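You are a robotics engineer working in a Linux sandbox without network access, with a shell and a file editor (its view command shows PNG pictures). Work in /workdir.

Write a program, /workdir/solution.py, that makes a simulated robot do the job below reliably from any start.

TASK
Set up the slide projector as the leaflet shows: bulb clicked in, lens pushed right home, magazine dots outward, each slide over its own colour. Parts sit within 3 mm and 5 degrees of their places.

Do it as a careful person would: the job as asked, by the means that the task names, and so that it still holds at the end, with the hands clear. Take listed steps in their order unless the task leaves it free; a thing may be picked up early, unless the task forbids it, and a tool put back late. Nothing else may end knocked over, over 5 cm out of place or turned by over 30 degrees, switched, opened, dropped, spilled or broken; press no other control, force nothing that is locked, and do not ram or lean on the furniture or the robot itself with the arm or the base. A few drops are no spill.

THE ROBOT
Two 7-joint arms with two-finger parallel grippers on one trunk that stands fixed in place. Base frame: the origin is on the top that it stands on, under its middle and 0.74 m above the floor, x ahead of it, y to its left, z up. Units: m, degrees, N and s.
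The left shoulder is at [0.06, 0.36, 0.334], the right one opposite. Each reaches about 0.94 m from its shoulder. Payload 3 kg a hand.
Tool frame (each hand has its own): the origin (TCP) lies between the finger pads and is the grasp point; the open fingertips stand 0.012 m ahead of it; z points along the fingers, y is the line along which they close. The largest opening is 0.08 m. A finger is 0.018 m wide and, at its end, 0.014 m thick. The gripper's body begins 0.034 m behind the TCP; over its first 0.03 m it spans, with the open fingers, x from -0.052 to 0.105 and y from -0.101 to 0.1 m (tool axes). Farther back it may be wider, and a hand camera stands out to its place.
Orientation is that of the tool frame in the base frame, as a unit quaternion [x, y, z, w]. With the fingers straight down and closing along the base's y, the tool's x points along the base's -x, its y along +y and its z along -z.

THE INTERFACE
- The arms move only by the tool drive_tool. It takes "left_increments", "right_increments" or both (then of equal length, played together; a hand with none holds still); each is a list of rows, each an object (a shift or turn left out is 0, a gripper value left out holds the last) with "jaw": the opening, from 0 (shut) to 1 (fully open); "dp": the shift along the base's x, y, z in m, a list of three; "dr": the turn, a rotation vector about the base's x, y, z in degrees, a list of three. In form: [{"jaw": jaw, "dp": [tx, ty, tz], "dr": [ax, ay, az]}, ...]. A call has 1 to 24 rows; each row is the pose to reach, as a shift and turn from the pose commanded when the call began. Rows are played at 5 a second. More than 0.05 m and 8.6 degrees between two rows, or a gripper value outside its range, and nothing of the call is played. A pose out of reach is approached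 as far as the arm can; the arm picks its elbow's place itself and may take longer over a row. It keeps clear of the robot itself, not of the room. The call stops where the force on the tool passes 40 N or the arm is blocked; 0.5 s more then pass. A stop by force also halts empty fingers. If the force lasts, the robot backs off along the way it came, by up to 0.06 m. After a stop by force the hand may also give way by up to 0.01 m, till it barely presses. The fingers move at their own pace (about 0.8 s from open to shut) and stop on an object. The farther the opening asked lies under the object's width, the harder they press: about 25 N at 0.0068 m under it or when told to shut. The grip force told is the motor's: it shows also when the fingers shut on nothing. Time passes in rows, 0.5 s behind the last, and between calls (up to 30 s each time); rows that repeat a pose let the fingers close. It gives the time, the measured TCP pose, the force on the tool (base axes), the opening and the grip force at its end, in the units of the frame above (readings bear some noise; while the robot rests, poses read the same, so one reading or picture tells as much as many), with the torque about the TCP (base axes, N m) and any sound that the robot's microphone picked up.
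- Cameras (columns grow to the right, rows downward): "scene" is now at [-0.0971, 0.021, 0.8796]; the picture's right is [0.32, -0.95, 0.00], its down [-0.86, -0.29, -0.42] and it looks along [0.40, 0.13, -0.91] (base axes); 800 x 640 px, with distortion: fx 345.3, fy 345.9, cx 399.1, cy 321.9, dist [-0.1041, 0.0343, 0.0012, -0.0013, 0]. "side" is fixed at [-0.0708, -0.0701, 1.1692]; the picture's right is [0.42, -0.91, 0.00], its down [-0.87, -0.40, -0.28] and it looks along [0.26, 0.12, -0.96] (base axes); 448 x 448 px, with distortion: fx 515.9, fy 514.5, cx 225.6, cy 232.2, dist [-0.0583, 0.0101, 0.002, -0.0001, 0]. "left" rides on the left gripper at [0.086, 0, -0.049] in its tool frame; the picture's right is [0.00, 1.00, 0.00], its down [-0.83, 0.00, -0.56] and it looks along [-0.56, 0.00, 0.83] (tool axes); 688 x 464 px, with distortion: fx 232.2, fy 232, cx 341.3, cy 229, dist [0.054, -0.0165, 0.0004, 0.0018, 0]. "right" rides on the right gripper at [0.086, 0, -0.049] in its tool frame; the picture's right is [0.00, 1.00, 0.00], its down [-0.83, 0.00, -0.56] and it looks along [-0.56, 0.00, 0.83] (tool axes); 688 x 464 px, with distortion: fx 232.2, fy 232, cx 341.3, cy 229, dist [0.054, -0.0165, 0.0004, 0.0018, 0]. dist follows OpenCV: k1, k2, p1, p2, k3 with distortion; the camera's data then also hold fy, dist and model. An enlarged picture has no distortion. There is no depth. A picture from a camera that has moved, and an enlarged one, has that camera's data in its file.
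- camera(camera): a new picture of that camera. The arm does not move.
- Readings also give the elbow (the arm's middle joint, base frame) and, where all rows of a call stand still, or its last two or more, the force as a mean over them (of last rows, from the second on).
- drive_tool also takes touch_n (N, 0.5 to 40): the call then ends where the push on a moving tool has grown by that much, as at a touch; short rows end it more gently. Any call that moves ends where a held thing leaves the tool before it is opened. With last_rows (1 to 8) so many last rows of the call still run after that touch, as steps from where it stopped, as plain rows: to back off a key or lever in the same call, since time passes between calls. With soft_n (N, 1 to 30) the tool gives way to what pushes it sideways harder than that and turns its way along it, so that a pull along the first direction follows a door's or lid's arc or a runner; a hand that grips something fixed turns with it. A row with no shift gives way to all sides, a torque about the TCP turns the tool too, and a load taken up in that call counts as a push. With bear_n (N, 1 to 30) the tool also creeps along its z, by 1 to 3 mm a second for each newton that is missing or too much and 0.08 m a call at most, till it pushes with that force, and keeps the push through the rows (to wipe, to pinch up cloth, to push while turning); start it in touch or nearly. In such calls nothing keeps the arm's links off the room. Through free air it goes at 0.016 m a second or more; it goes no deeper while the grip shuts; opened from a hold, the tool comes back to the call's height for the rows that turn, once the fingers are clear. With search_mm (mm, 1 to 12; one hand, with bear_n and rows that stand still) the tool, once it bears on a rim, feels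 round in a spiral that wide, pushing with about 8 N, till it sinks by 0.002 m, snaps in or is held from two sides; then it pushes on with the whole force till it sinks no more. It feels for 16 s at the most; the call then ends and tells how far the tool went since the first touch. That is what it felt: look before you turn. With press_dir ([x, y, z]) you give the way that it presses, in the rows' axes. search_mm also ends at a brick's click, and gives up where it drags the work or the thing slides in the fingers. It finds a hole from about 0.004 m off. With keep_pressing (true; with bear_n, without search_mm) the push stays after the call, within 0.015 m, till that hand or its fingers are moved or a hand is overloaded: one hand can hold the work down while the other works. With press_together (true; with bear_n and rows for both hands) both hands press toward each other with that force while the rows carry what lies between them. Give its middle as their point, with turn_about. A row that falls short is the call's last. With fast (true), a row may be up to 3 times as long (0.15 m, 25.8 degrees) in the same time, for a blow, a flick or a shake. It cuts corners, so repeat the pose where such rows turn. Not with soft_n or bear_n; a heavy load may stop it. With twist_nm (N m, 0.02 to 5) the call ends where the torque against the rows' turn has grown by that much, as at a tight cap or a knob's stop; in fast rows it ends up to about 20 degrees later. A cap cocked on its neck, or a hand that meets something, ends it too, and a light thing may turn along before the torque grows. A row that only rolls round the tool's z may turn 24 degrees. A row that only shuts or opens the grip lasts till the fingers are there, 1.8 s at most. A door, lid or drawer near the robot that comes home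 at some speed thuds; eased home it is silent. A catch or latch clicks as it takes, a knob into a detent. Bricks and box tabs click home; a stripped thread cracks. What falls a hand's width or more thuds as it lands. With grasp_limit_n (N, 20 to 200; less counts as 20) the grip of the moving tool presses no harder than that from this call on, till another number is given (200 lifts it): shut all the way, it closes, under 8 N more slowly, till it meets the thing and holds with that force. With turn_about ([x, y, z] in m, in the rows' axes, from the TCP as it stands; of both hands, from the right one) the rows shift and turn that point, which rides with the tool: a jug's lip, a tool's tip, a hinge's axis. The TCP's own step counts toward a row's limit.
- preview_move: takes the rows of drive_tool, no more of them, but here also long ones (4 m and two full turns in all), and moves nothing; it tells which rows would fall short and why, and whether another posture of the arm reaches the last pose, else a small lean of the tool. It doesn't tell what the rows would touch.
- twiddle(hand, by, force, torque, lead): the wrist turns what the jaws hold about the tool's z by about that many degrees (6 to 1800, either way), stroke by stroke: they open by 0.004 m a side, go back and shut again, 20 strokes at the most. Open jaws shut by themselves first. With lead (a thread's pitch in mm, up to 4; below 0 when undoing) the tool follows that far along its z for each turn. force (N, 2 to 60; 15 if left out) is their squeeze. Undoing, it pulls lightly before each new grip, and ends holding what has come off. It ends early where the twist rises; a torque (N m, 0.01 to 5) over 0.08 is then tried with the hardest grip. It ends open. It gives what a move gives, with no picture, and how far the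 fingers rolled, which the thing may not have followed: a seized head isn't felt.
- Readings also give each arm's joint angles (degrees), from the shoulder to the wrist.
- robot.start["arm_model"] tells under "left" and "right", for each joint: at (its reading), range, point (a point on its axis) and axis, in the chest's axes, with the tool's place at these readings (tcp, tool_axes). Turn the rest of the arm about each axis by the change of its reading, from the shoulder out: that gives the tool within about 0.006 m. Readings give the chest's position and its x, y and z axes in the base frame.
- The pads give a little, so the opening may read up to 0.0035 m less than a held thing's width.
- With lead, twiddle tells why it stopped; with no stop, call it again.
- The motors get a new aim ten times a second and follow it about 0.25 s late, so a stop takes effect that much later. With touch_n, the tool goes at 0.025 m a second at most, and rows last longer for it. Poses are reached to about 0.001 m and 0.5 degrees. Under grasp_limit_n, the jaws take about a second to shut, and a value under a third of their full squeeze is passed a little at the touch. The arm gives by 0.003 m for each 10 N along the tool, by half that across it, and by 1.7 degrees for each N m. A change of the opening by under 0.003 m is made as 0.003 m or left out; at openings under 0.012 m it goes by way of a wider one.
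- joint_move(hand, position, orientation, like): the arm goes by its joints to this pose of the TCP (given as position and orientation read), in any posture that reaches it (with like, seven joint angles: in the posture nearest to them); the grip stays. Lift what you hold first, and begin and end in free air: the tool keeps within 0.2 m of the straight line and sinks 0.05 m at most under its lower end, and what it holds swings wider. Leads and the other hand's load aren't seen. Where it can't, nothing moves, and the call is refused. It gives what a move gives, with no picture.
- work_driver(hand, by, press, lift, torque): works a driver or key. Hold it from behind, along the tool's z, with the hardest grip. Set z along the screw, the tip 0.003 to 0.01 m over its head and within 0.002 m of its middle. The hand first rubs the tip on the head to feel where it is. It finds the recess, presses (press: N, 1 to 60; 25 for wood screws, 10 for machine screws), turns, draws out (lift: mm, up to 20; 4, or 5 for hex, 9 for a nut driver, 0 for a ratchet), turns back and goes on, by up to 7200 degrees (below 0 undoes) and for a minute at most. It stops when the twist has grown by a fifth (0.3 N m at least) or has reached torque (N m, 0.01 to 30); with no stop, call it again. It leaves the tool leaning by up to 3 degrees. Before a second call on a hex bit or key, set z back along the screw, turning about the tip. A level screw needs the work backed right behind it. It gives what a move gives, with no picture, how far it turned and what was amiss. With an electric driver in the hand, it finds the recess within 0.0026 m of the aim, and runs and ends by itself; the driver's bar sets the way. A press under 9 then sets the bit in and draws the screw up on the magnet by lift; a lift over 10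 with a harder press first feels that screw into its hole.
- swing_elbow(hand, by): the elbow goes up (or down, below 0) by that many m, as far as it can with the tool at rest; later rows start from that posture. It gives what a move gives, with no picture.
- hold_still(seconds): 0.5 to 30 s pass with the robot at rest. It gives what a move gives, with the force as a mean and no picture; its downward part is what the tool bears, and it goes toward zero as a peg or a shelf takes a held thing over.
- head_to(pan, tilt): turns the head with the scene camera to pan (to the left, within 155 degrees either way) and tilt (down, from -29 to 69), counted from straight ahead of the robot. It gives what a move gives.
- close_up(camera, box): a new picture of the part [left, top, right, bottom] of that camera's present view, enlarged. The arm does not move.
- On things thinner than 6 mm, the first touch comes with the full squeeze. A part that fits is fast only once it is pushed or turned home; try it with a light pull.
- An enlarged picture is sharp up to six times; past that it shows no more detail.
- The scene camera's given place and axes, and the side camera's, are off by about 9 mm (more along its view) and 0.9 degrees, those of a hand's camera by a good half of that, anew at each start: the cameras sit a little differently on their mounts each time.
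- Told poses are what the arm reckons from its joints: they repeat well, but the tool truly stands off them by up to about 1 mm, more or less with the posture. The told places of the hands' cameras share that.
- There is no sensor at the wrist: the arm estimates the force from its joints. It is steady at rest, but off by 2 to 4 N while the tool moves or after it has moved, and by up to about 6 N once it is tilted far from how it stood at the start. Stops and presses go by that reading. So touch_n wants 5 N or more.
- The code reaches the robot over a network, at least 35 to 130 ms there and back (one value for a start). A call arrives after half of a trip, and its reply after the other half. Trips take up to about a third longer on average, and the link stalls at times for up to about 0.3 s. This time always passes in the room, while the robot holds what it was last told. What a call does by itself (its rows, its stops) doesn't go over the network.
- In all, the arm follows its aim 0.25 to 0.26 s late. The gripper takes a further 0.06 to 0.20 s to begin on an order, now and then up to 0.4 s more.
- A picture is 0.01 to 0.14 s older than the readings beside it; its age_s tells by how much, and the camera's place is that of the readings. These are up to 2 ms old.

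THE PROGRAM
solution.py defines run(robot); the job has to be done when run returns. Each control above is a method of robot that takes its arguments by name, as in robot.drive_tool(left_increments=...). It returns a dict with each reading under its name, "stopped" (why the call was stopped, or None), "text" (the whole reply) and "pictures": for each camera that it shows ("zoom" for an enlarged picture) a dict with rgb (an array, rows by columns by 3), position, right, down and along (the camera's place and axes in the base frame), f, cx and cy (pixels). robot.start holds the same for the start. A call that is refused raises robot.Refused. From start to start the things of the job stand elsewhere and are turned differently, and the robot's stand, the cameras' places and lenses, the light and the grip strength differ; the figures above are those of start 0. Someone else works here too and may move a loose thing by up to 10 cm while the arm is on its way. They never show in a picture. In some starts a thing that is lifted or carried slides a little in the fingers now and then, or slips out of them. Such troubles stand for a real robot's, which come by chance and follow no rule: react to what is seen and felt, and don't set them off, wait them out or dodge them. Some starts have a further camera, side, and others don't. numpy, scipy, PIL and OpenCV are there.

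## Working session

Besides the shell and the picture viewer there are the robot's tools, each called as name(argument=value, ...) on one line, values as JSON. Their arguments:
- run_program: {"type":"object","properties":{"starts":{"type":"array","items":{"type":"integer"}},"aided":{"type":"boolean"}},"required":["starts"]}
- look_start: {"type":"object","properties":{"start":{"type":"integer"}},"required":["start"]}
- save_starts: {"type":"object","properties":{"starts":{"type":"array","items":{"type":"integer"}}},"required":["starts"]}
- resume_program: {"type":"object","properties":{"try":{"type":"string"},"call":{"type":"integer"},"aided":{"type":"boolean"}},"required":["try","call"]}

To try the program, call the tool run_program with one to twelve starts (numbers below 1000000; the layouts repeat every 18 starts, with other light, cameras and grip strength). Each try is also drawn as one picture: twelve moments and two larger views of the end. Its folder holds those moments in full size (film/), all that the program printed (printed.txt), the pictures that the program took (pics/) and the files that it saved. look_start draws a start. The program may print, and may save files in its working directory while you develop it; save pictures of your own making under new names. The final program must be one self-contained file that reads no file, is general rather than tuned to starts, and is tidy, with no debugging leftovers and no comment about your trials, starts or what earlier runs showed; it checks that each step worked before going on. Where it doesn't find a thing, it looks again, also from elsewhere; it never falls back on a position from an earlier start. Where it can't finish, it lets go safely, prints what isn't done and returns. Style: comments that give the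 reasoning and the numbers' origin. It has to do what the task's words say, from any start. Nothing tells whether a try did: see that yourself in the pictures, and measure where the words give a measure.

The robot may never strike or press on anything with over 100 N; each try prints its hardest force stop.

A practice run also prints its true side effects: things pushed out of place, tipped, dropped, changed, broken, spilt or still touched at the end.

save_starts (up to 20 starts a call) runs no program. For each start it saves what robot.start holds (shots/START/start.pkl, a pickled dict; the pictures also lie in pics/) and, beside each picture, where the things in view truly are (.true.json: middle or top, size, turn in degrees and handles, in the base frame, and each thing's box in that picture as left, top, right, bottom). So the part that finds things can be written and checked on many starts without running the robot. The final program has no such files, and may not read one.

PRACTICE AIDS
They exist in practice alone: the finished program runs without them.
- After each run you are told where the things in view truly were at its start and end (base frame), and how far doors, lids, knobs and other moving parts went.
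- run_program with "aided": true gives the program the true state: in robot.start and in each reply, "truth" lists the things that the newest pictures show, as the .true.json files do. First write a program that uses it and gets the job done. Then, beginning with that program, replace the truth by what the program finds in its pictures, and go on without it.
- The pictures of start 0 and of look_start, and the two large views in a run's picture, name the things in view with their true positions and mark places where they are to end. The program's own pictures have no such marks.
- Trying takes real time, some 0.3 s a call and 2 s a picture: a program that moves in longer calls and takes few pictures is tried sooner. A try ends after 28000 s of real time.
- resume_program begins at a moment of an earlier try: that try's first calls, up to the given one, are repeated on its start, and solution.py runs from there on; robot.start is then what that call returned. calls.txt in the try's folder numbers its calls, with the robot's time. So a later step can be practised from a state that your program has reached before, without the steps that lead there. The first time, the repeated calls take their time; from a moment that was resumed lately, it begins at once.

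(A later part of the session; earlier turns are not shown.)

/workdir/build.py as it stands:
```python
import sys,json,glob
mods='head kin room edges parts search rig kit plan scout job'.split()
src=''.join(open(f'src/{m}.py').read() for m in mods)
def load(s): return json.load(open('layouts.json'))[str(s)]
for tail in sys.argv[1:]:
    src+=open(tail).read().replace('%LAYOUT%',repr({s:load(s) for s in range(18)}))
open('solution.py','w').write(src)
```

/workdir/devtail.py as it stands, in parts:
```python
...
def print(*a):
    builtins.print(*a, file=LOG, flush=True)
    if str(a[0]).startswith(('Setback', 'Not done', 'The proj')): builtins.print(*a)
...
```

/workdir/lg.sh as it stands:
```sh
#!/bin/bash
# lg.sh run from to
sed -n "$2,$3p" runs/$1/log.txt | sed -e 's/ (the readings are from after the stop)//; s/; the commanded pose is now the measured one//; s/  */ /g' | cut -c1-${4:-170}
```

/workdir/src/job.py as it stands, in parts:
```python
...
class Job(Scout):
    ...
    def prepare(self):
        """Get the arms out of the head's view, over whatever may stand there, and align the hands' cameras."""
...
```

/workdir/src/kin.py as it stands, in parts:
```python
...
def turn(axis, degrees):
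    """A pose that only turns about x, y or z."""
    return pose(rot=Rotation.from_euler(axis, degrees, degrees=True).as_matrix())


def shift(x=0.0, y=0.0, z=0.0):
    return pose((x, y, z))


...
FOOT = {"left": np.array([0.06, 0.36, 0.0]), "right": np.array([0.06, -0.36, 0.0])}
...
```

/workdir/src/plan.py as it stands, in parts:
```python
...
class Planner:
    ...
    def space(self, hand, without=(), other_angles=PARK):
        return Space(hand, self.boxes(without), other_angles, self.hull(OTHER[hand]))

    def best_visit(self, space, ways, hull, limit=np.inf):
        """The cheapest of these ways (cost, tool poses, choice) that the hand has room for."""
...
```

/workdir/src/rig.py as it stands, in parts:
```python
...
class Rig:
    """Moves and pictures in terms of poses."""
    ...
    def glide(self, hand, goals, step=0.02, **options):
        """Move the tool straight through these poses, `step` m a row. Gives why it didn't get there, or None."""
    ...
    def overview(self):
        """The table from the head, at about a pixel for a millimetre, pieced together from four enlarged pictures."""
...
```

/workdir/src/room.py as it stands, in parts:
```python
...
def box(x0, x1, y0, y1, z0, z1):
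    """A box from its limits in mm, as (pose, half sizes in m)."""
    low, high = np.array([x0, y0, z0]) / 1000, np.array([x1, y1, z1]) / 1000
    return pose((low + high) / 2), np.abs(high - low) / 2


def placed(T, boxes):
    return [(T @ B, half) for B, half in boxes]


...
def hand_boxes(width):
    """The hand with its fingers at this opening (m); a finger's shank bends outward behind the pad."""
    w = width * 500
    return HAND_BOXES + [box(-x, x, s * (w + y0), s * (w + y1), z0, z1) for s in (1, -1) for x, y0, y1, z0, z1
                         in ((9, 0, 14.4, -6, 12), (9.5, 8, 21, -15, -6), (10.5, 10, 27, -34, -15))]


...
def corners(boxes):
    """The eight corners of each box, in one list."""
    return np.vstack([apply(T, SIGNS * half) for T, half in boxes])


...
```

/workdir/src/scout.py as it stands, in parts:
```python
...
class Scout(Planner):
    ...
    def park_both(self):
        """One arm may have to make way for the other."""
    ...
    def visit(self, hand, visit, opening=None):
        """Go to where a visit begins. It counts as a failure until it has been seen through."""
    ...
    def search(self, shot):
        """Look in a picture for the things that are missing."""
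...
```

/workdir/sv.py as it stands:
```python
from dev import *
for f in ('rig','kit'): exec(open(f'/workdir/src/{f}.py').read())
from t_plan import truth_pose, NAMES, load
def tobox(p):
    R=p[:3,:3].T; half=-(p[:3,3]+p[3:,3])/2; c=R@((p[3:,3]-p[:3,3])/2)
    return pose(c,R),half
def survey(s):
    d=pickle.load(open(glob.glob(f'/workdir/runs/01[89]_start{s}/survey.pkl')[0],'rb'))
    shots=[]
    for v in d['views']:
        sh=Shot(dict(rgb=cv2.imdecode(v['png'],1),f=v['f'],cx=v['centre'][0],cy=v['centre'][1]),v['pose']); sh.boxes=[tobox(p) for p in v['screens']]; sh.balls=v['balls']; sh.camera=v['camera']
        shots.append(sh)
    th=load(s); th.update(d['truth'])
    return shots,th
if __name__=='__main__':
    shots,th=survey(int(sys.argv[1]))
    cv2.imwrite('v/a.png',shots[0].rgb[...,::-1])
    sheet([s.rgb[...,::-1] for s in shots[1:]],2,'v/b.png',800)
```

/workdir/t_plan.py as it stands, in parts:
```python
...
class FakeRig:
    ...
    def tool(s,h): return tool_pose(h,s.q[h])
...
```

```bash
cd /workdir && ./lg.sh 024_start4 114 200 150; echo ------; ./lg.sh 024_start6 60 160 150
```

```text
 > drive_tool 405.9 stopped in row 7 (right hand): TOUCH
 push_home -> True off [0.2 0. 0.3] force [1.2, -0.9, 1.1]
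 f054_magazine check_seat found 0.85 share 0.95 moved [ 1.2 -0.7 0. ] [-0.1 -0.2 -0.3] vs truth [0.6 0. 0.1]
 f055_magazine refine found 0.81 share 0.89 moved [ 0.5 -0.7 0.1] [ 0. -0. -0.1] vs truth [-0.1 0. 0.1]
 read_dots -> magazine red white blue yellow green
 plan_pick -> red slide 5.42 left grip w3 c0.0 visit 3.3 [ 71. 31. 3. 106. -2. 42. 92.]
== install red slide t 415 real 331
 plan_pick -> red slide 5.42 left grip w3 c0.0 visit 3.3 [ 71. 31. 3. 106. -2. 42. 92.]
Setback: the left arm would come too near the robot.
 recover t 431 real 336
 survey t 432 real 337
 overview -> True
 look_out projector t 441 real 352
 f056_projector recognise found 0.25 share 0.30 moved [-2.4 5.1 0. ] [-0. -0. -0.7] vs truth [-10.2 -7.5 0. ]
 f057_projector recognise found 0.08 share 0.33 moved [-0.8 0.1 0. ] [-0. -0. 1.] vs truth [-167.9 4. 0. ]
 look_out projector t 458 real 359
 f058_projector recognise found 0.67 share 0.35 moved [-2. -0.3 -0.4] [-0.2 -0. 0.7] vs truth [-0.8 -0.6 -0.4]
 f059_projector recognise found 0.24 share 0.34 moved [-2.6 4.9 -0.3] [-0. -0. 0.5] vs truth [ 13.2 -80. -0.3]
 f060_projector recognise found 0.23 share 0.29 moved [-10.5 -0.9 0.2] [0. 0. 0.5] vs truth [ 13.2 -80.1 -0.5]
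 f061_projector recognise found 0.25 share 0.37 moved [ 5. 8.6 -0.4] [-0. 0. 0.5] vs truth [ 13.3 -80.1 -0.3]
 f062_projector recognise found 0.24 share 0.34 moved [11.5 3.5 0.3] [-0. 0.1 0.2] vs truth [ 13.4 -82.7 -0.9]
 f063_projector recognise found 0.32 share 0.26 moved [ 5. -11.7 -0.1] [-0. 0. 0.2] vs truth [ 16.5 -99.8 -0.5]
 f064_projector recognise found 0.21 share 0.32 moved [-6.1 4.6 -0.1] [ 0. -0. 0.5] vs truth [ 12.2 -74.1 -0.3]
 f065_projector recognise found 0.16 share 0.11 moved [-0.8 0.2 0. ] [ 0. -0. 1.9] vs truth [-179.3 -2.9 0. ]
 f066_projector recognise found 0.18 share 0.33 moved [ 3.4 -0.7 0.2] [ 0. 0. -2.1] vs truth [147.9 9.7 0.2]
 f067_projector recognise found 0.22 share 0.26 moved [-1.8 -9. -0. ] [ 0. 0. -0.1] vs truth [-67.5 54.7 -0. ]
 look_out projector t 462 real 367
 f068_projector recognise found 0.10 share 0.32 moved [ 4.5 -7.1 -0. ] [0. 0. 2.5] vs truth [-171.8 -14.9 -0. ]
 f069_projector recognise found 0.25 share 0.23 moved [1.8 2.9 0. ] [-0. -0. -1.3] vs truth [-5.9 -6.9 0. ]
 look_out projector t 471 real 372
 f070_projector recognise found 0.09 share 0.33 moved [ 1. -12.3 0. ] [ 0. -0. 1.] vs truth [-172.4 -16.5 0. ]
 f071_projector recognise found 0.25 share 0.26 moved [1. 8.6 0.1] [-0. 0. -1.4] vs truth [-7. -0.8 0.1]
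 look_out projector t 474 real 375
 look_out projector t 481 real 378
 look_out projector t 488 real 382
 f072_projector recognise found 0.25 share 0.15 moved [ 9.1 -5.8 -0.1] [0. 0. 5.] vs truth [ 37. -68.3 -0.1]
 f073_projector recognise found 0.40 share 0.18 moved [ 0.8 -12.3 -0.2] [-0. 0. 6.] vs truth [20.4 -1.5 -0.2]
 f074_projector recognise found 0.14 share 0.25 moved [-9.2 -9.1 0.2] [ 0. -0. 1.2] vs truth [-196.8 -31.8 0.2]
 f075_projector recognise found 0.21 share 0.22 moved [-10.1 -1.5 0.2] [ 0. -0. 1.7] vs truth [ -56.2 -119. 0.2]
 f076_projector recognise found 0.19 share 0.20 moved [-0.1 -9.2 0.2] [ 0. -0. 0.7] vs truth [ 81.4 -15.8 0.2]
 look_out projector t 497 real 388
 f077_projector recognise found 0.09 share 0.33 moved [ 2.1 1.4 -0. ] [-0. -0. 4.3] vs truth [-173.1 -2.3 -0. ]
 look_out projector t 502 real 391
 look_out projector t 509 real 395
 > unlike [ 4. -16. -17. 13. -11. -6. -22.]
 > joint_move 516.5 the right wrist leant on something, up to 102 N
 > joint_move 516.5 hardest press of base, trunk or arm so far: 100 N
 > joint_move 516.5 stopped (right hand): the force on the tool passed its limit at 40 N
 look_out projector t 516 real 399
 > joint_move 518.5 the right wrist leant on something, up to 14 N
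 > joint_move 518.5 hardest press of base, trunk or arm so far: 100 N
 > joint_move 520.1 hardest press of base, trunk or arm so far: 100 N
 > joint_move 521.8 hardest press of base, trunk or arm so far: 100 N
 > joint_move 523.5 hardest press of base, trunk or arm so far: 100 N
 > hold_still 524.6 hardest press of base, trunk or arm so far: 100 N
 look_out projector t 525 real 403
 > joint_move 526.9 hardest press of base, trunk or arm so far: 100 N
 > joint_move 528.5 hardest press of base, trunk or arm so far: 100 N
 > joint_move 530.3 hardest press of base, trunk or arm so far: 100 N
 > joint_move 532.2 hardest press of base, trunk or arm so far: 100 N
 > hold_still 533.3 hardest press of base, trunk or arm so far: 100 N
 f078_projector recognise found 0.74 share 0.21 moved [ 0. -3.8 0.2] [ 0.1 -0. 1.5] vs truth [-0.9 2.9 0.2]
 f079_projector recognise found 0.21 share 0.30 moved [-4. 0.7 -0. ] [ 0. -0. -1.5] vs truth [199.2 -47.4 -0. ]
 f080_projector recognise found 0.13 share 0.22 moved [ 2.6 -9.1 -0.1] [0. 0. 2.4] vs truth [151.6 55.5 -0.1]
 f081_projector recognise found 0.12 share 0.26 moved [ 2.1 8.3 -0. ] [-0. 0. -1.3] vs truth [ 167.9 -108.9 -0. ]
 f082_projector recognise found 0.21 share 0.18 moved [ 1.1 -2.9 -0. ] [-0. 0. 4.2] vs truth [22.4 68.3 -0. ]
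 look_out projector t 533 real 409
 > joint_move 537.8 the right wrist leant on something, up to 166 N
 > joint_move 537.8 hardest press of base, trunk or arm so far: 149 N
 > joint_move 537.8 stopped (right hand): the force on the tool passed its limit at 40 N
 look_out projector t 538 real 411
 > joint_move 540.5 the right wrist leant on something, up to 23 N
 > joint_move 540.5 hardest press of base, trunk or arm so far: 149 N
 > hold_still 541.7 hardest press of base, trunk or arm so far: 149 N
 f083_projector recognise found 0.23 share 0.28 moved [-2.2 5.1 0.1] [-0. 0. 6.] vs truth [-26.2 -11.5 0.1]
 f084_projector recognise found 0.10 share 0.33 moved [ 0.5 -1.6 0. ] [0. 0. 4.8] vs truth [-172.4 -4.6 0. ]
 f085_projector recognise found 0.27 share 0.04 moved [-9.6 -1.2 0. ] [ 0. -0. -0.2] vs truth [ 70.7 -12.6 0. ]
 f086_projector recognise found 0.16 share 0.14 moved [-4.2 4.8 0. ] [-0. -0. -2.8] vs truth [ 16.7 -54.9 0. ]
Setback: the projector isn't to be seen.
 recover t 542 real 416
 survey t 542 real 416
 > joint_move 545.8 hardest press of base, trunk or arm so far: 149 N
 > joint_move 548.6 hardest press of base, trunk or arm so far: 149 N
 > hold_still 549.8 hardest press of base, trunk or arm so far: 149 N
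 overview -> True
 survey -> leaflet [518 65 0]; projector [199 20 0] d1; red slide [ 244 -257 29] d3; blue slide [ 255 -292 29] d5; yellow slide [ 221 -186 29] d1; gre
 plan_pick -> red slide 5.83 left grip w3 c2.0 visit 2.6 [ 71. 32. 4. 105. -21. 45. -73.]
------
 > drive_tool 181.8 stopped in row 10 (left hand): TOUCH
 push_home -> True off [ 0. 0.5 -0.2] force [-0.9, -0.2, -0.9]
 f026_cover check_seat found 0.76 share 0.89 moved [ 0.4 -0.4 -0.9] [ 0.1 0.1 -0.1] vs truth [-0.4 -1. -0.5]
== install lens t 186 real 178
 plan_pick -> lens 4.47 right grip w46 c0.0 visit 1.4 [ -1. 11. -7. 147. -0. 22. 82.]
 f027_lens refine found 0.73 share 1.00 moved [-5.9 4.8 6.5] [1.2 0. 0.3] vs truth [0.1 0.5 0.6]
 plan_pick -> lens 4.63 right grip w46 c0.0 visit 0.9 [ 1. 9. -8. 148. 3. 23. 79.]
 f028_lens refine found 0.72 share 1.00 moved [-0.1 0.1 -0.3] [0.1 0. 0.1] vs truth [-0.1 0.5 0.3]
 f029_leaflet refine found 0.81 share 0.14 moved [-0.3 -4.2 0. ] [-0. 0. 0.7] vs truth [ 3.6 -3.4 0.1]
 has_room -> right True
 grasp -> width 44.8
 f030_lens check_hold found 0.78 share 1.00 moved [-0.1 -0. 0.3] [0. 0. 0.] vs truth [-0.8 0.5 0.7]
 put_in lens visit 3.7 [-13. -0. 12. 152. 1. 65. -89.] t 212 real 195
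 > unlike [ 9. -0. -9. 0. -0. -0. -0.]
 > joint_move 219.6 stopped (right hand): the held thing left the tool
Setback: the right arm didn't get there: stopped (right hand): the held thing left the tool.
 recover t 220 real 200
 survey t 221 real 200
 overview -> True
 look_out lens t 226 real 215
 f031_lens recognise found 0.54 share 1.00 moved [-1.3 6.7 -0.2] [-5.6 -1.6 4.1] vs truth [-0.6 -1.3 0.8]
 survey -> leaflet [ 615 -171 1] d4; projector [ 309 -218 1] d1; magazine [ 450 -573 0] d3; lens [ 315 -412 23] d2; red slide [ 270 -518 29] d2; blue 
== install lens t 241 real 221
 plan_pick -> lens 23.7 right grip w72 c5.0 visit 7.7 [-24. -6. 19. 167. -10. 36. -23.]
 f032_lens refine found 0.71 share 1.00 moved [0.6 0.3 0.8] [-2.2 -0.7 1.2] vs truth [-0. -1. 1.6]
 has_room -> right True
Setback: the fingers missed the lens.
 recover t 257 real 230
 survey t 258 real 230
 overview -> True
 look_out lens t 263 real 253
 f033_lens recognise found 0.67 share 0.66 moved [ 3.7 -1.9 0.7] [-3.8 -1.1 6.7] vs truth [-0.8 0.5 1.7]
 look_out lens t 277 real 259
 > unlike [ 13. -0. -13. 0. 0. 0. -0.]
 f034_lens recognise found 0.77 share 1.00 moved [1.4 3. 1.8] [-6.9 -1.8 7.2] vs truth [0.4 0.9 2.8]
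 survey -> leaflet [ 615 -171 1] d4; projector [ 309 -218 1] d1; magazine [ 450 -573 0] d3; lens [ 316 -410 25] d3; red slide [ 270 -518 29] d2; blue 
== install lens t 281 real 262
 plan_pick -> lens 24.8 left grip w72 c5.0 visit 8.8 [ 68. 66. 6. 49. -3. 62. -84.]
 f035_lens refine found 0.77 share 1.00 moved [-0.5 -0.9 -2.3] [-0. -0. -0.2] vs truth [-0.1 0. 0.6]
 f036_white_slide refine found 0.89 share 0.61 moved [-4.5 0.5 0.3] [0. 0.1 0.5] vs truth [-0.8 0.5 0.3]
 has_room -> left True
 grasp -> width 73.0
 f037_lens check_hold found 0.81 share 1.00 moved [-1.1 -0.1 -1.8] [-0.1 -1. -1.3] vs truth [0.5 0. 0.4]
 set_down lens t 306 real 276
 > drive_tool 320.4 stopped in row 9 (left hand): TOUCH
 f038_lens refine found 0.75 share 1.00 moved [0.7 0. 1. ] [ 0.2 -0. -0. ] vs truth [-0.3 0. 1. ]
 plan_pick -> lens 3.94 left grip w46 c0.0 visit 0.8 [ 16. 26. 3. 118. 1. 48. -80.]
 f039_lens refine found 0.70 share 1.00 moved [ 0.3 0.3 -0.2] [-0.3 0. -0.6] vs truth [0. 0.3 0.8]
 has_room -> left True
 grasp -> width 44.8
 f040_lens check_hold found 0.78 share 1.00 moved [ 0.3 -0. 0.6] [ 0. 0. -0.3] vs truth [0.4 0.6 1.1]
 put_in lens visit 2.5 [ 59. 54. 19. 68. -31. 58. -187.] t 343 real 302
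 f041_lens check_hold found 0.78 share 1.00 moved [ 0.2 -0. 0.6] [ 0. 0. -0.3] vs truth [ 0.1 -1. 1.1]
 f042_projector check_home found 0.59 share 0.38 moved [ 0.6 1. -0. ] [ 0. -0. 0.1] vs truth [0.3 0.3 0.5]
 f043_lens check_hold found 0.78 share 1.00 moved [ 0.2 -0. 0.5] [ 0. 0. -0.3] vs truth [-0.3 -0.5 1.1]
 f044_projector check_home found 0.61 share 0.41 moved [-0.1 -0.3 0.1] [-0. -0. -0.1] vs truth [0.2 0. 0.5]
 > drive_tool 366.8 stopped in row 8 (left hand): TOUCH
 push_home -> True off [0.3 0.1 0.4] force [-0.6, -2.2, -0.3]
 f045_lens check_seat found 0.69 share 0.78 moved [-0.4 -1.3 -1.1] [ 1.5 -0.1 -0.1] vs truth [ 0.3 -1.1 0.4]
== install magazine t 371 real 323
 f046_magazine refine found 0.74 share 1.00 moved [-1.8 1.7 0.3] [-0.1 -0. -0. ] vs truth [-0.1 -0.3 0.5]
 read_dots -> magazine None
 f047_magazine refine found 0.86 share 1.00 moved [ 0.2 0.7 -0.5] [0.2 0.1 0. ] vs truth [ 0.1 0.4 -0. ]
 read_dots -> magazine red white blue yellow green
 plan_pick -> magazine 12.1 right grip w58 c0.1 visit 1.0 [ -44. 10. 16. 148. 19. 23. -104.]
 f048_magazine refine found 0.77 share 1.00 moved [-0.2 0. 0. ] [ 0. -0. -0.] vs truth [-0.1 0.4 -0. ]
 has_room -> right True
 grasp -> width 58.0
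 f049_magazine check_hold found 0.77 share 0.90 moved [-0.7 -0. -0.1] [ 0.3 0.2 -0.2] vs truth [ 0.1 -0.1 -0.3]
 set_down magazine t 408 real 344
 > joint_move 409.9 stopped (right hand): the held thing left the tool
Setback: the right arm didn't get there: stopped (right hand): the held thing left the tool.
 recover t 410 real 346
 survey t 411 real 346
 overview -> True
 survey -> leaflet [ 615 -171 1]; projector [ 309 -217 1] d1; magazine [ 451 -478 0] d9; red slide [ 270 -518 29] d2; blue slide [ 275 -557 29] d1; ye
== install magazine t 416 real 357
 f050_magazine refine found 0.36 share 1.00 moved [0.6 0.6 0.5] [-0. -0. -0.1] vs truth [ 3.4 -2.4 -7.4]
 f051_magazine recognise found 0.35 share 1.00 moved [-2.5 -1.2 0.3] [ 0. -0. -0.8] vs truth [-43. -4.1 -7.7]
 f052_magazine recognise found 0.25 share 1.00 moved [-1.7 -2.4 -0. ] [-0. -0. -0.1] vs truth [ -1.2 -40.3 -8. ]
 f053_magazine recognise found 0.38 share 1.00 moved [ 6.1 -4.4 -1.8] [-0. 0.1 -0.4] vs truth [-66.9 16.7 -9.8]
 f054_magazine recognise found 0.35 share 1.00 moved [ 7.9 -8.5 -1.5] [-0. 0.2 -2.8] vs truth [-27.5 51.9 -9.5]
 read_dots -> magazine None
 f055_magazine refine found 0.15 share 1.00 moved [-0.4 -1.8 -0.4] [ 0. -0. -2.5] vs truth [-43.4 -5.8 -8. ]
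 f056_magazine recognise found 0.43 share 1.00 moved [-2.4 -3.5 0. ] [ 0.1 -0.1 -3.6] vs truth [-16.6 -21. -8. ]
 f057_magazine recognise found 0.42 share 1.00 moved [ 1.9 3.8 -0.2] [ 0. 0. -4.5] vs truth [10.1 6.7 -8.2]
 read_dots -> magazine None
 plan_pick -> magazine 13 right grip w58 c0.1 visit 1.9 [-12. 5. -4. 156. 34. 17. -94.]
 f058_magazine refine found 0.25 share 1.00 moved [6.7 6.7 0.6] [-0. 0. 0.2] vs truth [ -9.9 -14.3 -7.4]
 f059_magazine recognise found 0.35 share 1.00 moved [1. 3.4 0.3] [-0.1 0.1 5.2] vs truth [17.5 14.2 -7.7]
 f060_magazine recognise found 0.31 share 1.00 moved [3.2 3.5 0.5] [-0. -0. 4.9] vs truth [-13.3 -17.8 -7.5]
 plan_pick -> magazine 12.6 right grip w58 c0.1 visit 1.5 [ 5. 8. -14. 152. 35. 18. -88.]
 f061_magazine refine found 0.29 share 1.00 moved [-0.2 0.2 0.6] [-0. 0. 0.1] vs truth [17.3 14.4 -7.1]
 f062_magazine recognise found 0.33 share 1.00 moved [-0.2 -0.6 -0.2] [ 0.2 -0.2 3.6] vs truth [ 9.6 9.1 -8.2]
 f063_magazine recognise found 0.47 share 0.58 moved [-1.8 -1.8 -0.1] [ 0. -0. 3.7] vs truth [-27.7 -31.7 -8.1]
 f064_magazine recognise found 0.16 share 1.00 moved [ 1.6 -1. -0. ] [-0. 0. -5.6] vs truth [34.2 34.8 -8. ]
Setback: the magazine isn't where it was.
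 recover t 447 real 379
 survey t 447 real 379
 overview -> True
 survey -> leaflet [ 615 -171 1]; projector [ 309 -217 1] d1; magazine [ 451 -478 0] d9; red slide [ 270 -518 29] d2; blue slide [ 275 -557 29] d1; ye
```

```bash
cd /workdir && ./lg.sh 024_start10 1 120 150
```

```text
 calibrate -> left True [ 82.8 0.8 -36.7]
 calibrate -> right True [ 85.3 -0.9 -49.1]
 survey t 11 real 9
 overview -> True
 look_out condenser t 13 real 43
 look_out condenser t 28 real 49
 > unlike [ 9. 0. -9. 0. 1. -0. -0.]
 look_out condenser t 37 real 53
 f001_condenser recognise found 0.24 share 0.87 moved [-2.8 -1.1 0.1] [-0.1 -0. 7.7] vs truth [31.3 13.6 0.1]
 f002_condenser recognise found 0.19 share 0.66 moved [ 0.3 0.3 -0. ] [-0. -0. -2.7] vs truth [-32.8 9.5 -25. ]
 f003_condenser recognise found 0.28 share 0.35 moved [ 3.4 -1.2 -0.2] [-0. 0. 0.1] vs truth [-22.8 -29.8 -25.2]
 f004_condenser recognise found 0.20 share 0.94 moved [-3.1 -4.3 0.3] [ 0. 0. -0.5] vs truth [-11.4 15.4 -24.7]
 look_out condenser t 45 real 58
 look_out condenser t 49 real 61
 look_out condenser t 56 real 65
 look_out condenser t 65 real 69
 f005_condenser recognise found 0.40 share 0.85 moved [-3.2 5. -0.5] [-0. 0. -0.2] vs truth [ 132.7 -447.4 -0.5]
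 survey -> leaflet [634 205 1] d6; projector [293 167 0] d0; cover [390 453 0] d3; magazine [ 549 -217 0] d3; lens [477 20 19] d6; red slide [ 280 -17
== install bulb t 70 real 72
 inspect projector t 70 real 72
 f006_projector refine found 0.54 share 1.00 moved [-0.5 -2.4 -0.5] [-0.3 0.1 0. ] vs truth [-0.5 -2. -0.2]
 plan_pick -> bulb 4.78 left grip w28 c1.4 visit 0.9 [-21. 14. -21. 141. 12. 51. 0.]
 f007_bulb refine found 0.71 share 1.00 moved [-0.4 -3.2 0.5] [ 0. -0. -0.9] vs truth [1.1 0.5 0.3]
 has_room -> left True
 grasp -> width 26.5
 f008_bulb check_hold found 0.84 share 0.83 moved [ 1.1 0. -0.3] [-0. 0.1 0.1] vs truth [ 0.4 -0.3 0.8]
 put_in bulb visit 2.7 [ -4. 11. -2. 148. 46. 80. -164.] t 93 real 88
 f009_bulb check_hold found 0.80 share 0.83 moved [ 1.1 0. -0.3] [-0. 0.2 0. ] vs truth [ 0.1 0.2 -0.1]
 f010_projector check_home found 0.50 share 0.89 moved [-0.2 1. 0.4] [ 0. 0. -0.1] vs truth [-0.7 -1.1 0.2]
 f011_bulb check_hold found 0.69 share 0.83 moved [ 1.1 0. -0.3] [-0. 0.1 0.1] vs truth [0.5 0.1 0.1]
 f012_projector check_home found 0.43 share 0.80 moved [-0.3 -0.1 -0.5] [-0. -0. -0.] vs truth [-1. -1.2 -0.2]
 > drive_tool 113.3 stopped in row 4 (left hand): TOUCH
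 push_home -> False off [ 0.2 -0.9 16.1] force [-0.9, 2.0, 1.1]
 f013_bulb check_hold found 0.67 share 0.83 moved [ 1.1 0. -0.3] [-0. 0.1 0.1] vs truth [ 0.8 0.3 -0.3]
 f014_projector check_home found 0.46 share 0.81 moved [ 0.3 -0.2 -0.1] [ 0. -0. -0.] vs truth [-0.7 -1.4 -0.3]
 > drive_tool 120.3 stopped in row 5 (left hand): TOUCH
 push_home -> False off [ 0.2 -0.5 15.6] force [-1.7, 1.1, 0.1]
Setback: the bulb doesn't go in.
 recover t 123 real 118
 survey t 124 real 119
 overview -> True
 look_out condenser t 132 real 143
 f015_condenser recognise found 0.32 share 1.00 moved [4.3 0.7 0. ] [-0. -0. -1.5] vs truth [ 240.3 -390.1 0. ]
 f016_condenser recognise found 0.27 share 0.99 moved [ 5.1 -1.9 -0. ] [ 0. -0.1 -0.3] vs truth [ 245.5 -362.4 -0. ]
 f017_condenser recognise found 0.21 share 0.56 moved [-0.5 0.6 -0. ] [-0. -0. 0.4] vs truth [ 269.2 -351.5 -25. ]
 f018_condenser recognise found 0.39 share 0.63 moved [-0.5 0.1 0.1] [ 0. 0. -1.] vs truth [ 265.3 -373.7 -24.9]
 look_out condenser t 149 real 153
 f019_condenser recognise found 0.04 share 0.71 moved [ 0.8 -2.9 0.1] [ 0. -0. -1.] vs truth [ -74.6 -624.9 0.1]
 f020_condenser recognise found 0.18 share 0.20 moved [-0.8 -0.2 0.1] [ 0. -0. 0.6] vs truth [-121.5 -687.5 -24.9]
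 look_out condenser t 153 real 157
 look_out condenser t 153 real 157
 look_out condenser t 157 real 161
 f021_condenser recognise found 0.25 share 0.59 moved [ 4.6 3.9 -0.4] [-0. -0. 0.4] vs truth [-16.2 -29.5 -25.4]
 f022_condenser recognise found 0.19 share 1.00 moved [-4.7 -2.6 0.3] [ 0. -0. 4.5] vs truth [-40.9 7.7 -24.7]
 f023_condenser recognise found 0.43 share 0.40 moved [ 1. -6.4 0. ] [ 0. -0. 2.1] vs truth [-138. 22.7 -25. ]
 look_out condenser t 167 real 169
 look_out condenser t 176 real 177
 look_out condenser t 176 real 177
 look_out condenser t 182 real 182
 f024_condenser recognise found 0.28 share 0.92 moved [-3.7 -1.8 0. ] [ 0. -0. 0.6] vs truth [144.3 399.9 0. ]
 f025_condenser recognise found 0.10 share 0.24 moved [-1.4 1.4 0.1] [0. 0. 0.9] vs truth [133.3 0.3 0.1]
 f026_condenser recognise found 0.01 share 0.25 moved [-0.1 -0.2 0. ] [-0. 0. 0.2] vs truth [-182.1 234.2 0. ]
 f027_condenser recognise found 0.41 share 0.05 moved [-0.3 0.2 0. ] [ 0. 0. -0.2] vs truth [ 67.2 8.5 -25. ]
 look_out condenser t 193 real 190
 look_out condenser t 193 real 190
 look_out condenser t 203 real 199
 f028_condenser recognise found 0.10 share 1.00 moved [ 0.6 -4.8 0.4] [ 0. 0. -0.4] vs truth [ 21.9 -870.8 0.4]
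 f029_condenser recognise found 0.20 share 1.00 moved [-5.7 1.6 0.1] [ 0. 0. -0.9] vs truth [ -17.2 -923.8 0.1]
 look_out condenser t 208 real 203
 f030_condenser recognise found 0.15 share 0.48 moved [ 3.9 0.8 -0.1] [0. 0. 1.8] vs truth [ 249.8 -383.8 -0.1]
 f031_condenser recognise found 0.12 share 0.41 moved [ 5.1 -2.7 -0.2] [0. 0. 0.6] vs truth [ 204. -378.5 -25.2]
 f032_condenser recognise found 0.19 share 0.27 moved [-1.9 -3.1 0. ] [ 0. -0. -2.4] vs truth [ 232. -345. -25.]
 look_out condenser t 211 real 207
Setback: the condenser isn't to be seen.
 recover t 211 real 208
 survey t 211 real 208
 overview -> True
 look_out condenser t 218 real 235
 f033_condenser recognise found 0.31 share 1.00 moved [4. 0. 0.] [ 0. -0. -0.9] vs truth [ 240.4 -390.2 0. ]
 f034_condenser recognise found 0.27 share 0.99 moved [ 4.7 -1.8 -0. ] [ 0. -0.1 0.3] vs truth [ 245.6 -362.3 -0. ]
 f035_condenser recognise found 0.20 share 0.58 moved [-1.2 -0.3 -0. ] [0. 0. 3.7] vs truth [ 268.9 -352.6 -25. ]
 f036_condenser recognise found 0.39 share 0.62 moved [-0.8 0.4 0. ] [-0. 0. -1.1] vs truth [ 265.3 -373.8 -25. ]
 f037_condenser recognise found 0.12 share 1.00 moved [-3.3 -0.7 -0. ] [-0. -0. 1.7] vs truth [ 214.4 -367.8 -25. ]
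 look_out condenser t 235 real 245
 f038_condenser recognise found 0.04 share 0.70 moved [ 0.3 -1.8 0.1] [ 0. 0. -1.1] vs truth [ -75.3 -623.7 0.1]
 f039_condenser recognise found 0.22 share 0.21 moved [-0.8 1.3 -0. ] [-0. -0. 0.8] vs truth [-122.5 -685.9 -25. ]
 look_out condenser t 240 real 249
 look_out condenser t 240 real 249
 look_out condenser t 244 real 253
 f040_condenser recognise found 0.15 share 1.00 moved [ 2.2 -0.4 -0.2] [-0. -0. -4.6] vs truth [-202.2 38.7 -0.2]
 f041_condenser recognise found 0.23 share 0.59 moved [ 6. 0.9 -0.2] [-0. 0. -1.9] vs truth [-12.1 -34.4 -25.2]
 f042_condenser recognise found 0.16 share 1.00 moved [-4.2 -0.4 0.2] [-0. 0. -1.4] vs truth [-38.6 13. -24.8]
 look_out condenser t 254 real 260
 f043_condenser recognise found 0.27 share 0.49 moved [2.9 3.7 0. ] [-0. 0. -3.8] vs truth [-140.9 -821.9 -25. ]
 look_out condenser t 266 real 269
 look_out condenser t 266 real 269
 look_out condenser t 273 real 275
 f044_condenser recognise found 0.01 share 0.29 moved [-0.1 -0.2 0. ] [-0. 0. 0.1] vs truth [-189. 250.7 0. ]
 look_out condenser t 284 real 282
 look_out condenser t 284 real 283
 look_out condenser t 293 real 289
 f045_condenser recognise found 0.10 share 1.00 moved [ 0.8 -4.8 0.4] [ 0. 0. -1.5] vs truth [ 22.6 -870.1 0.4]
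 look_out condenser t 297 real 292
 f046_condenser recognise found 0.19 share 0.52 moved [ 2.9 -0.3 -0.1] [ 0. -0. -0.1] vs truth [ 252.5 -385.2 -0.1]
 f047_condenser recognise found 0.11 share 0.38 moved [-5.1 -0.7 0.1] [-0. -0. -2.3] vs truth [ 193.1 -374.4 -24.9]
 f048_condenser recognise found 0.17 share 0.29 moved [-1. -1.7 -0. ] [ 0. 0. -2.2] vs truth [ 235.2 -344.6 -25. ]
 look_out condenser t 302 real 297
Setback: the condenser isn't to be seen.
 recover t 302 real 297
 survey t 302 real 297
 > unlike [-8. 0. 8. 0. 1. -0. -0.]
 overview -> True
 look_out condenser t 309 real 315
 f049_condenser recognise found 0.32 share 1.00 moved [ 2.8 -0. 0. ] [-0. -0. -3.7] vs truth [ 238.7 -390.3 0. ]
 f050_condenser recognise found 0.27 share 0.99 moved [ 4.9 -2.4 -0. ] [ 0. -0.1 -0.2] vs truth [ 245.6 -362.3 -0. ]
 f051_condenser recognise found 0.19 share 0.51 moved [ 0.7 -0.2 0. ] [-0. -0. 0.9] vs truth [ 270.5 -353.4 -25. ]
 f052_condenser recognise found 0.38 share 0.60 moved [ 0.8 -0.4 0. ] [ 0. -0. -0.7] vs truth [ 266.7 -374.5 -25. ]
 f053_condenser recognise found 0.20 share 1.00 moved [-3.7 0.8 -0. ] [ 0. -0. 0.5] vs truth [ 217.9 -342.2 -25. ]
 f054_condenser recognise found 0.12 share 1.00 moved [-3.2 -1.2 0. ] [ 0. -0. 2.1] vs truth [ 214.1 -368.9 -25. ]
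 look_out condenser t 325 real 325
```

```bash
cd /workdir && cat mont.py dev.py | head -80; ls shots | tr '\n' ' '; python3 - <<'E'
import cv2,numpy as np,glob
ims=[cv2.resize(cv2.imread(glob.glob(f'shots/{s}/pics/*scene.png')[0])[:420],(400,210),interpolation=cv2.INTER_AREA) for s in range(36,54)]+[np.zeros((210,400,3),np.uint8)]*2
cv2.imwrite('m.jpg',np.vstack([np.hstack(ims[i:i+4]) for i in range(0,20,4)]))
E
```

```text
import sys,cv2,numpy as np
# mont.py out cols width files...
out,cols,w=sys.argv[1],int(sys.argv[2]),int(sys.argv[3])
ims=[]
for f in sys.argv[4:]:
    im=cv2.imread(f); im=cv2.resize(im,(w,int(im.shape[0]*w/im.shape[1])),interpolation=cv2.INTER_AREA)
    cv2.putText(im,f.split('/')[-1][:-4],(4,16),0,0.5,(0,255,255),1); ims.append(im)
h=max(i.shape[0] for i in ims)
ims=[np.vstack([i,np.zeros((h-i.shape[0],w,3),np.uint8)]) for i in ims]
while len(ims)%cols: ims.append(np.zeros_like(ims[0]))
cv2.imwrite(out,np.vstack([np.hstack(ims[i:i+cols]) for i in range(0,len(ims),cols)]))
import pickle,time,sys,json,glob,os
for f in ('head','kin','room','edges','parts','search'): exec(open(f'/workdir/src/{f}.py').read())
np.set_printoptions(precision=3,suppress=True,linewidth=200)
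def draw(shot,items,scale=1,gain=1.0):
    im=cv2.resize(np.clip(shot.rgb[...,::-1]*float(gain),0,255).astype(np.uint8),None,fx=scale,fy=scale,interpolation=cv2.INTER_CUBIC)
    for shape,T in items:
        m=Marks(shape,T,shot,0.001,most=5000)
        if not len(m.index): continue
        ag=m.agreement(np.zeros(len(m.index)),0.0005).max(1)
        for p,a in zip(m.pixels,ag):
            cv2.circle(im,tuple(((p+0.5)*scale*16-8).astype(int)),16,(0,255,0) if a>0.4 else (0,0,255),-1,cv2.LINE_AA,4)
    return im
def sheet(ims,cols,out='v/a.png',w=None):
    if w: ims=[cv2.resize(i,(w,int(i.shape[0]*w/i.shape[1])),interpolation=cv2.INTER_AREA) for i in ims]
    h=max(i.shape[0] for i in ims);w=max(i.shape[1] for i in ims)
    ims=[cv2.copyMakeBorder(i,0,h-i.shape[0],0,w-i.shape[1],cv2.BORDER_CONSTANT) for i in ims]
    while len(ims)%cols: ims.append(np.zeros_like(ims[0]))
    cv2.imwrite(out,np.vstack([np.hstack(ims[i:i+cols]) for i in range(0,len(ims),cols)]))
def loadshot(f):
    d=pickle.load(open(f,'rb')); s=Shot(dict(rgb=cv2.imdecode(d['jpg'],1),f=d['f'],cx=d['centre'][0],cy=d['centre'][1]),d['pose']); s.boxes,s.balls=d['boxes'],d['balls']; return s,d
def everything():
    for f in 'rig kit plan scout job'.split(): exec(open(f'/workdir/src/{f}.py').read(),globals())
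0 1 10 11 12 13 14 15 16 17 18 19 2 20 21 22 26 3 33 36 38 4 44 5 51 6 7 8 9 Traceback (most recent call last):
  File "<stdin>", line 2, in <module>
IndexError: list index out of range
```

View /workdir/m.jpg

```text
The path /workdir/m.jpg does not exist. Please provide a valid path.
```

```bash
cd /workdir && cat t25.py; ls runs | tr '\n' ' ' | cut -c1-1500; python3 - <<'E'
import cv2,numpy as np,glob
ims=[cv2.resize(cv2.imread(glob.glob(f'shots/{s}/pics/*scene.png')[0])[:420],(400,210),interpolation=cv2.INTER_AREA) for s in range(0,20)]
cv2.imwrite('m.jpg',np.vstack([np.hstack(ims[i:i+4]) for i in range(0,20,4)]))
E
```

```text
# offline test of the survey on saved overviews
from sv import *
for f in ('plan','scout'): exec(open(f'/workdir/src/{f}.py').read())
for s in map(int,sys.argv[1:]):
    shots,th=survey(s); tr=dict(truth_pose(t,t.get('azimuth',0)) for t in load(s).values())
    rig=Rig.__new__(Rig); rig.head=shots[0].pose; rig.mount={'scene':np.eye(4)}
    sh=shots[0]; t0=time.time()
    ok=rig.align('scene',feet_shape(),[dict(rgb=sh.rgb,f=sh.f,cx=sh.centre[0],cy=sh.centre[1])],np.eye(4),[([0.008, 0.008, 0.009] + [0.55] * 3, 0.025, 0.0007), ([0.003] * 3 + [0.3] * 3, 0.006, 0.0007)])
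    sh.pose=rig.camera_pose('scene'); t1=time.time()
    S=Scout(rig); c=S.search(sh); t2=time.time()
    out=[]
    for n,p in S.kit.items():
        if p.T is None: out.append(n+' MISSING'); continue
        if n not in tr: continue
        d=np.linalg.norm(p.T[:3,3]-tr[n][:3,3])*1000
        a=np.degrees(np.arccos(p.T[:3,2]@tr[n][:3,2])) if n in('bulb','lens') else abs((yaw_of(p.T)-yaw_of(tr[n])+180)%360-180)
        if n in('cover','magazine','lamp block'): a=abs((a+45)%90-45)
        if d>6 or a>4: out.append('%s d%.0f a%.0f'%(n,d,a))
    print(s,ok,'%.1fs %.1fs'%(t1-t0,t2-t1),GRID[S.table].min(0)[:2],GRID[S.table].max(0)[:2],out,flush=True)
    if len(sys.argv)==2:
        im=(sh.rgb[...,::-1]*(0.5+0.5*c.plain())[...,None]).astype(np.uint8).copy()
        for p,d in zip(sh.project(GRID[S.table]),S.doubt[S.table]): cv2.circle(im,tuple(p.astype(int)),3,(0,0,255) if d>0.5 else (0,255,0),-1 if d>0 else 1)
        cv2.imwrite('v/a.png',cv2.resize(im,None,fx=0.7,fy=0.7,interpolation=cv2.INTER_AREA))
002_start0 004_start1 005_start1 006_start1 007_start1 008_start5 009_start0 009_start13 010_start5 011_start5 012_start5 013_start5 014_start5 015_start5 016_start5 017_start13 018_start36 018_start37 018_start38 018_start39 018_start40 018_start41 018_start42 018_start43 018_start44 019_start45 019_start46 019_start47 019_start48 019_start49 019_start50 019_start51 019_start52 019_start53 020_start13 021_start13 022_start5 023_start0 023_start1 023_start2 023_start3 024_start10 024_start11 024_start2 024_start4 024_start6 024_start7 024_start8 024_start9 025_start7 
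```

View /workdir/m.jpg

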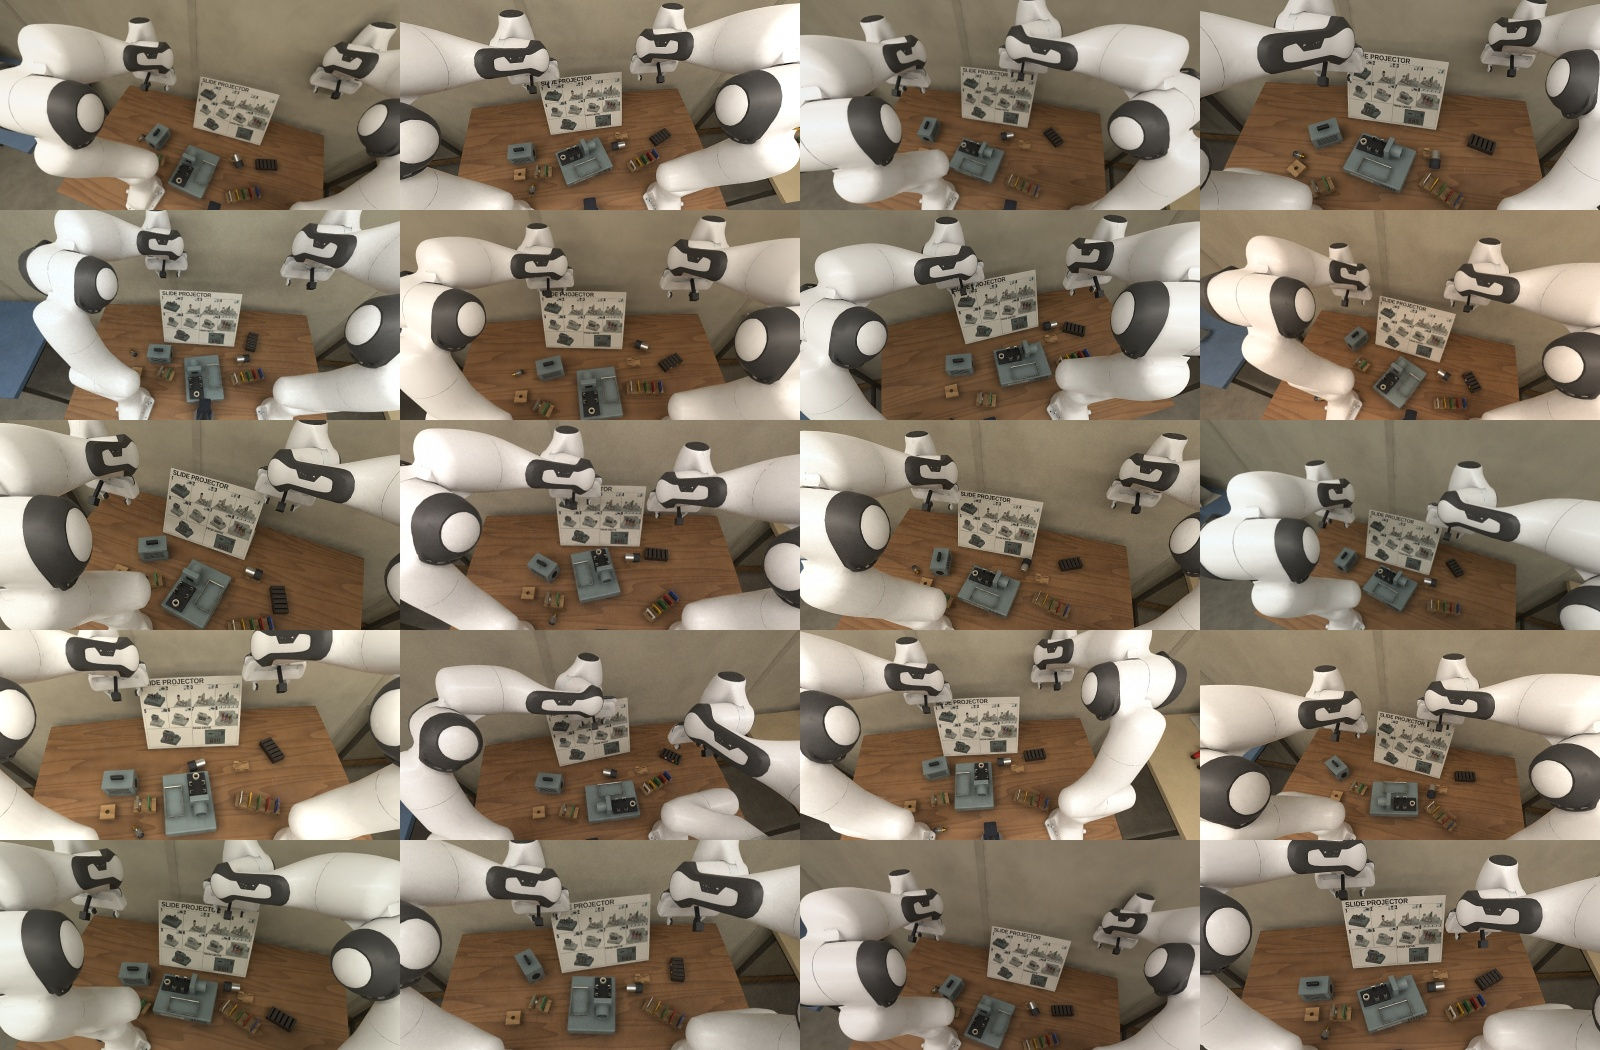

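```bash
cd /workdir && ls runs/024_start4 | grep -v "^f0\|^f1" | head -20; grep -n "joint_move" runs/024_start4/calls.txt | sed -n 1,2p | cut -c1-400; grep -n "stopped\|40 N\|blocked" runs/024_start{2,4,6,7,10,11}/calls.txt | grep joint_move | cut -c1-330 | head -20
```

```text
calls.txt
film
film.png
log.txt
o000.jpg
o000.pkl
o055.jpg
o055.pkl
o086.jpg
o086.pkl
pics
printed.txt
solution.py
1:1 2.2 s joint_move
2:2 3.9 s joint_move
```

```bash
cd /workdir && cat > x10.py <<'E'

def run(robot):
    rig = Rig(robot); job = Job(rig); job.prepare(); job.park_both()
    job.search(rig.overview()); job.unseen = [box(700, 1200, -2000, 2000, 0, 2000)]
    lf = job.kit['leaflet']
    builtins.print('area', np.round(job.area, 3).tolist(), 'leaflet rear', corners(placed(lf.T, lf.boxes))[:, 0].max().round(3), 'park', rig.tool('left')[:3, 3].round(2))
    hand = 'right' if lf.T[1, 3] > -0.05 else 'left'; y = FOOT[hand][1] * 1.2
    for z in (0.2, 0.45, 0.7):
        try:
            T = shift(0.58, y, z) @ turn('y', 90) @ turn('z', 180)
            v = job.best_visit(job.space(hand), [(0.0, [T @ turn('z', r)], None) for r in (0, 180)], hand_boxes(0.08))
            job.visit(hand, v)
            tr = rig.glide(hand, [shift(x=0.3) @ rig.tool(hand)], 0.005, touch_n=7)
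            builtins.print(z, str(tr)[:60], (rig.tool(hand)[:3, 3] + [0.012, 0, 0]).round(3))
            rig.glide(hand, [v.poses[0]])
        except Exception as e: builtins.print(z, repr(e))
E
python3 build.py devtail.py x10.py
```

```text
(no output)
```

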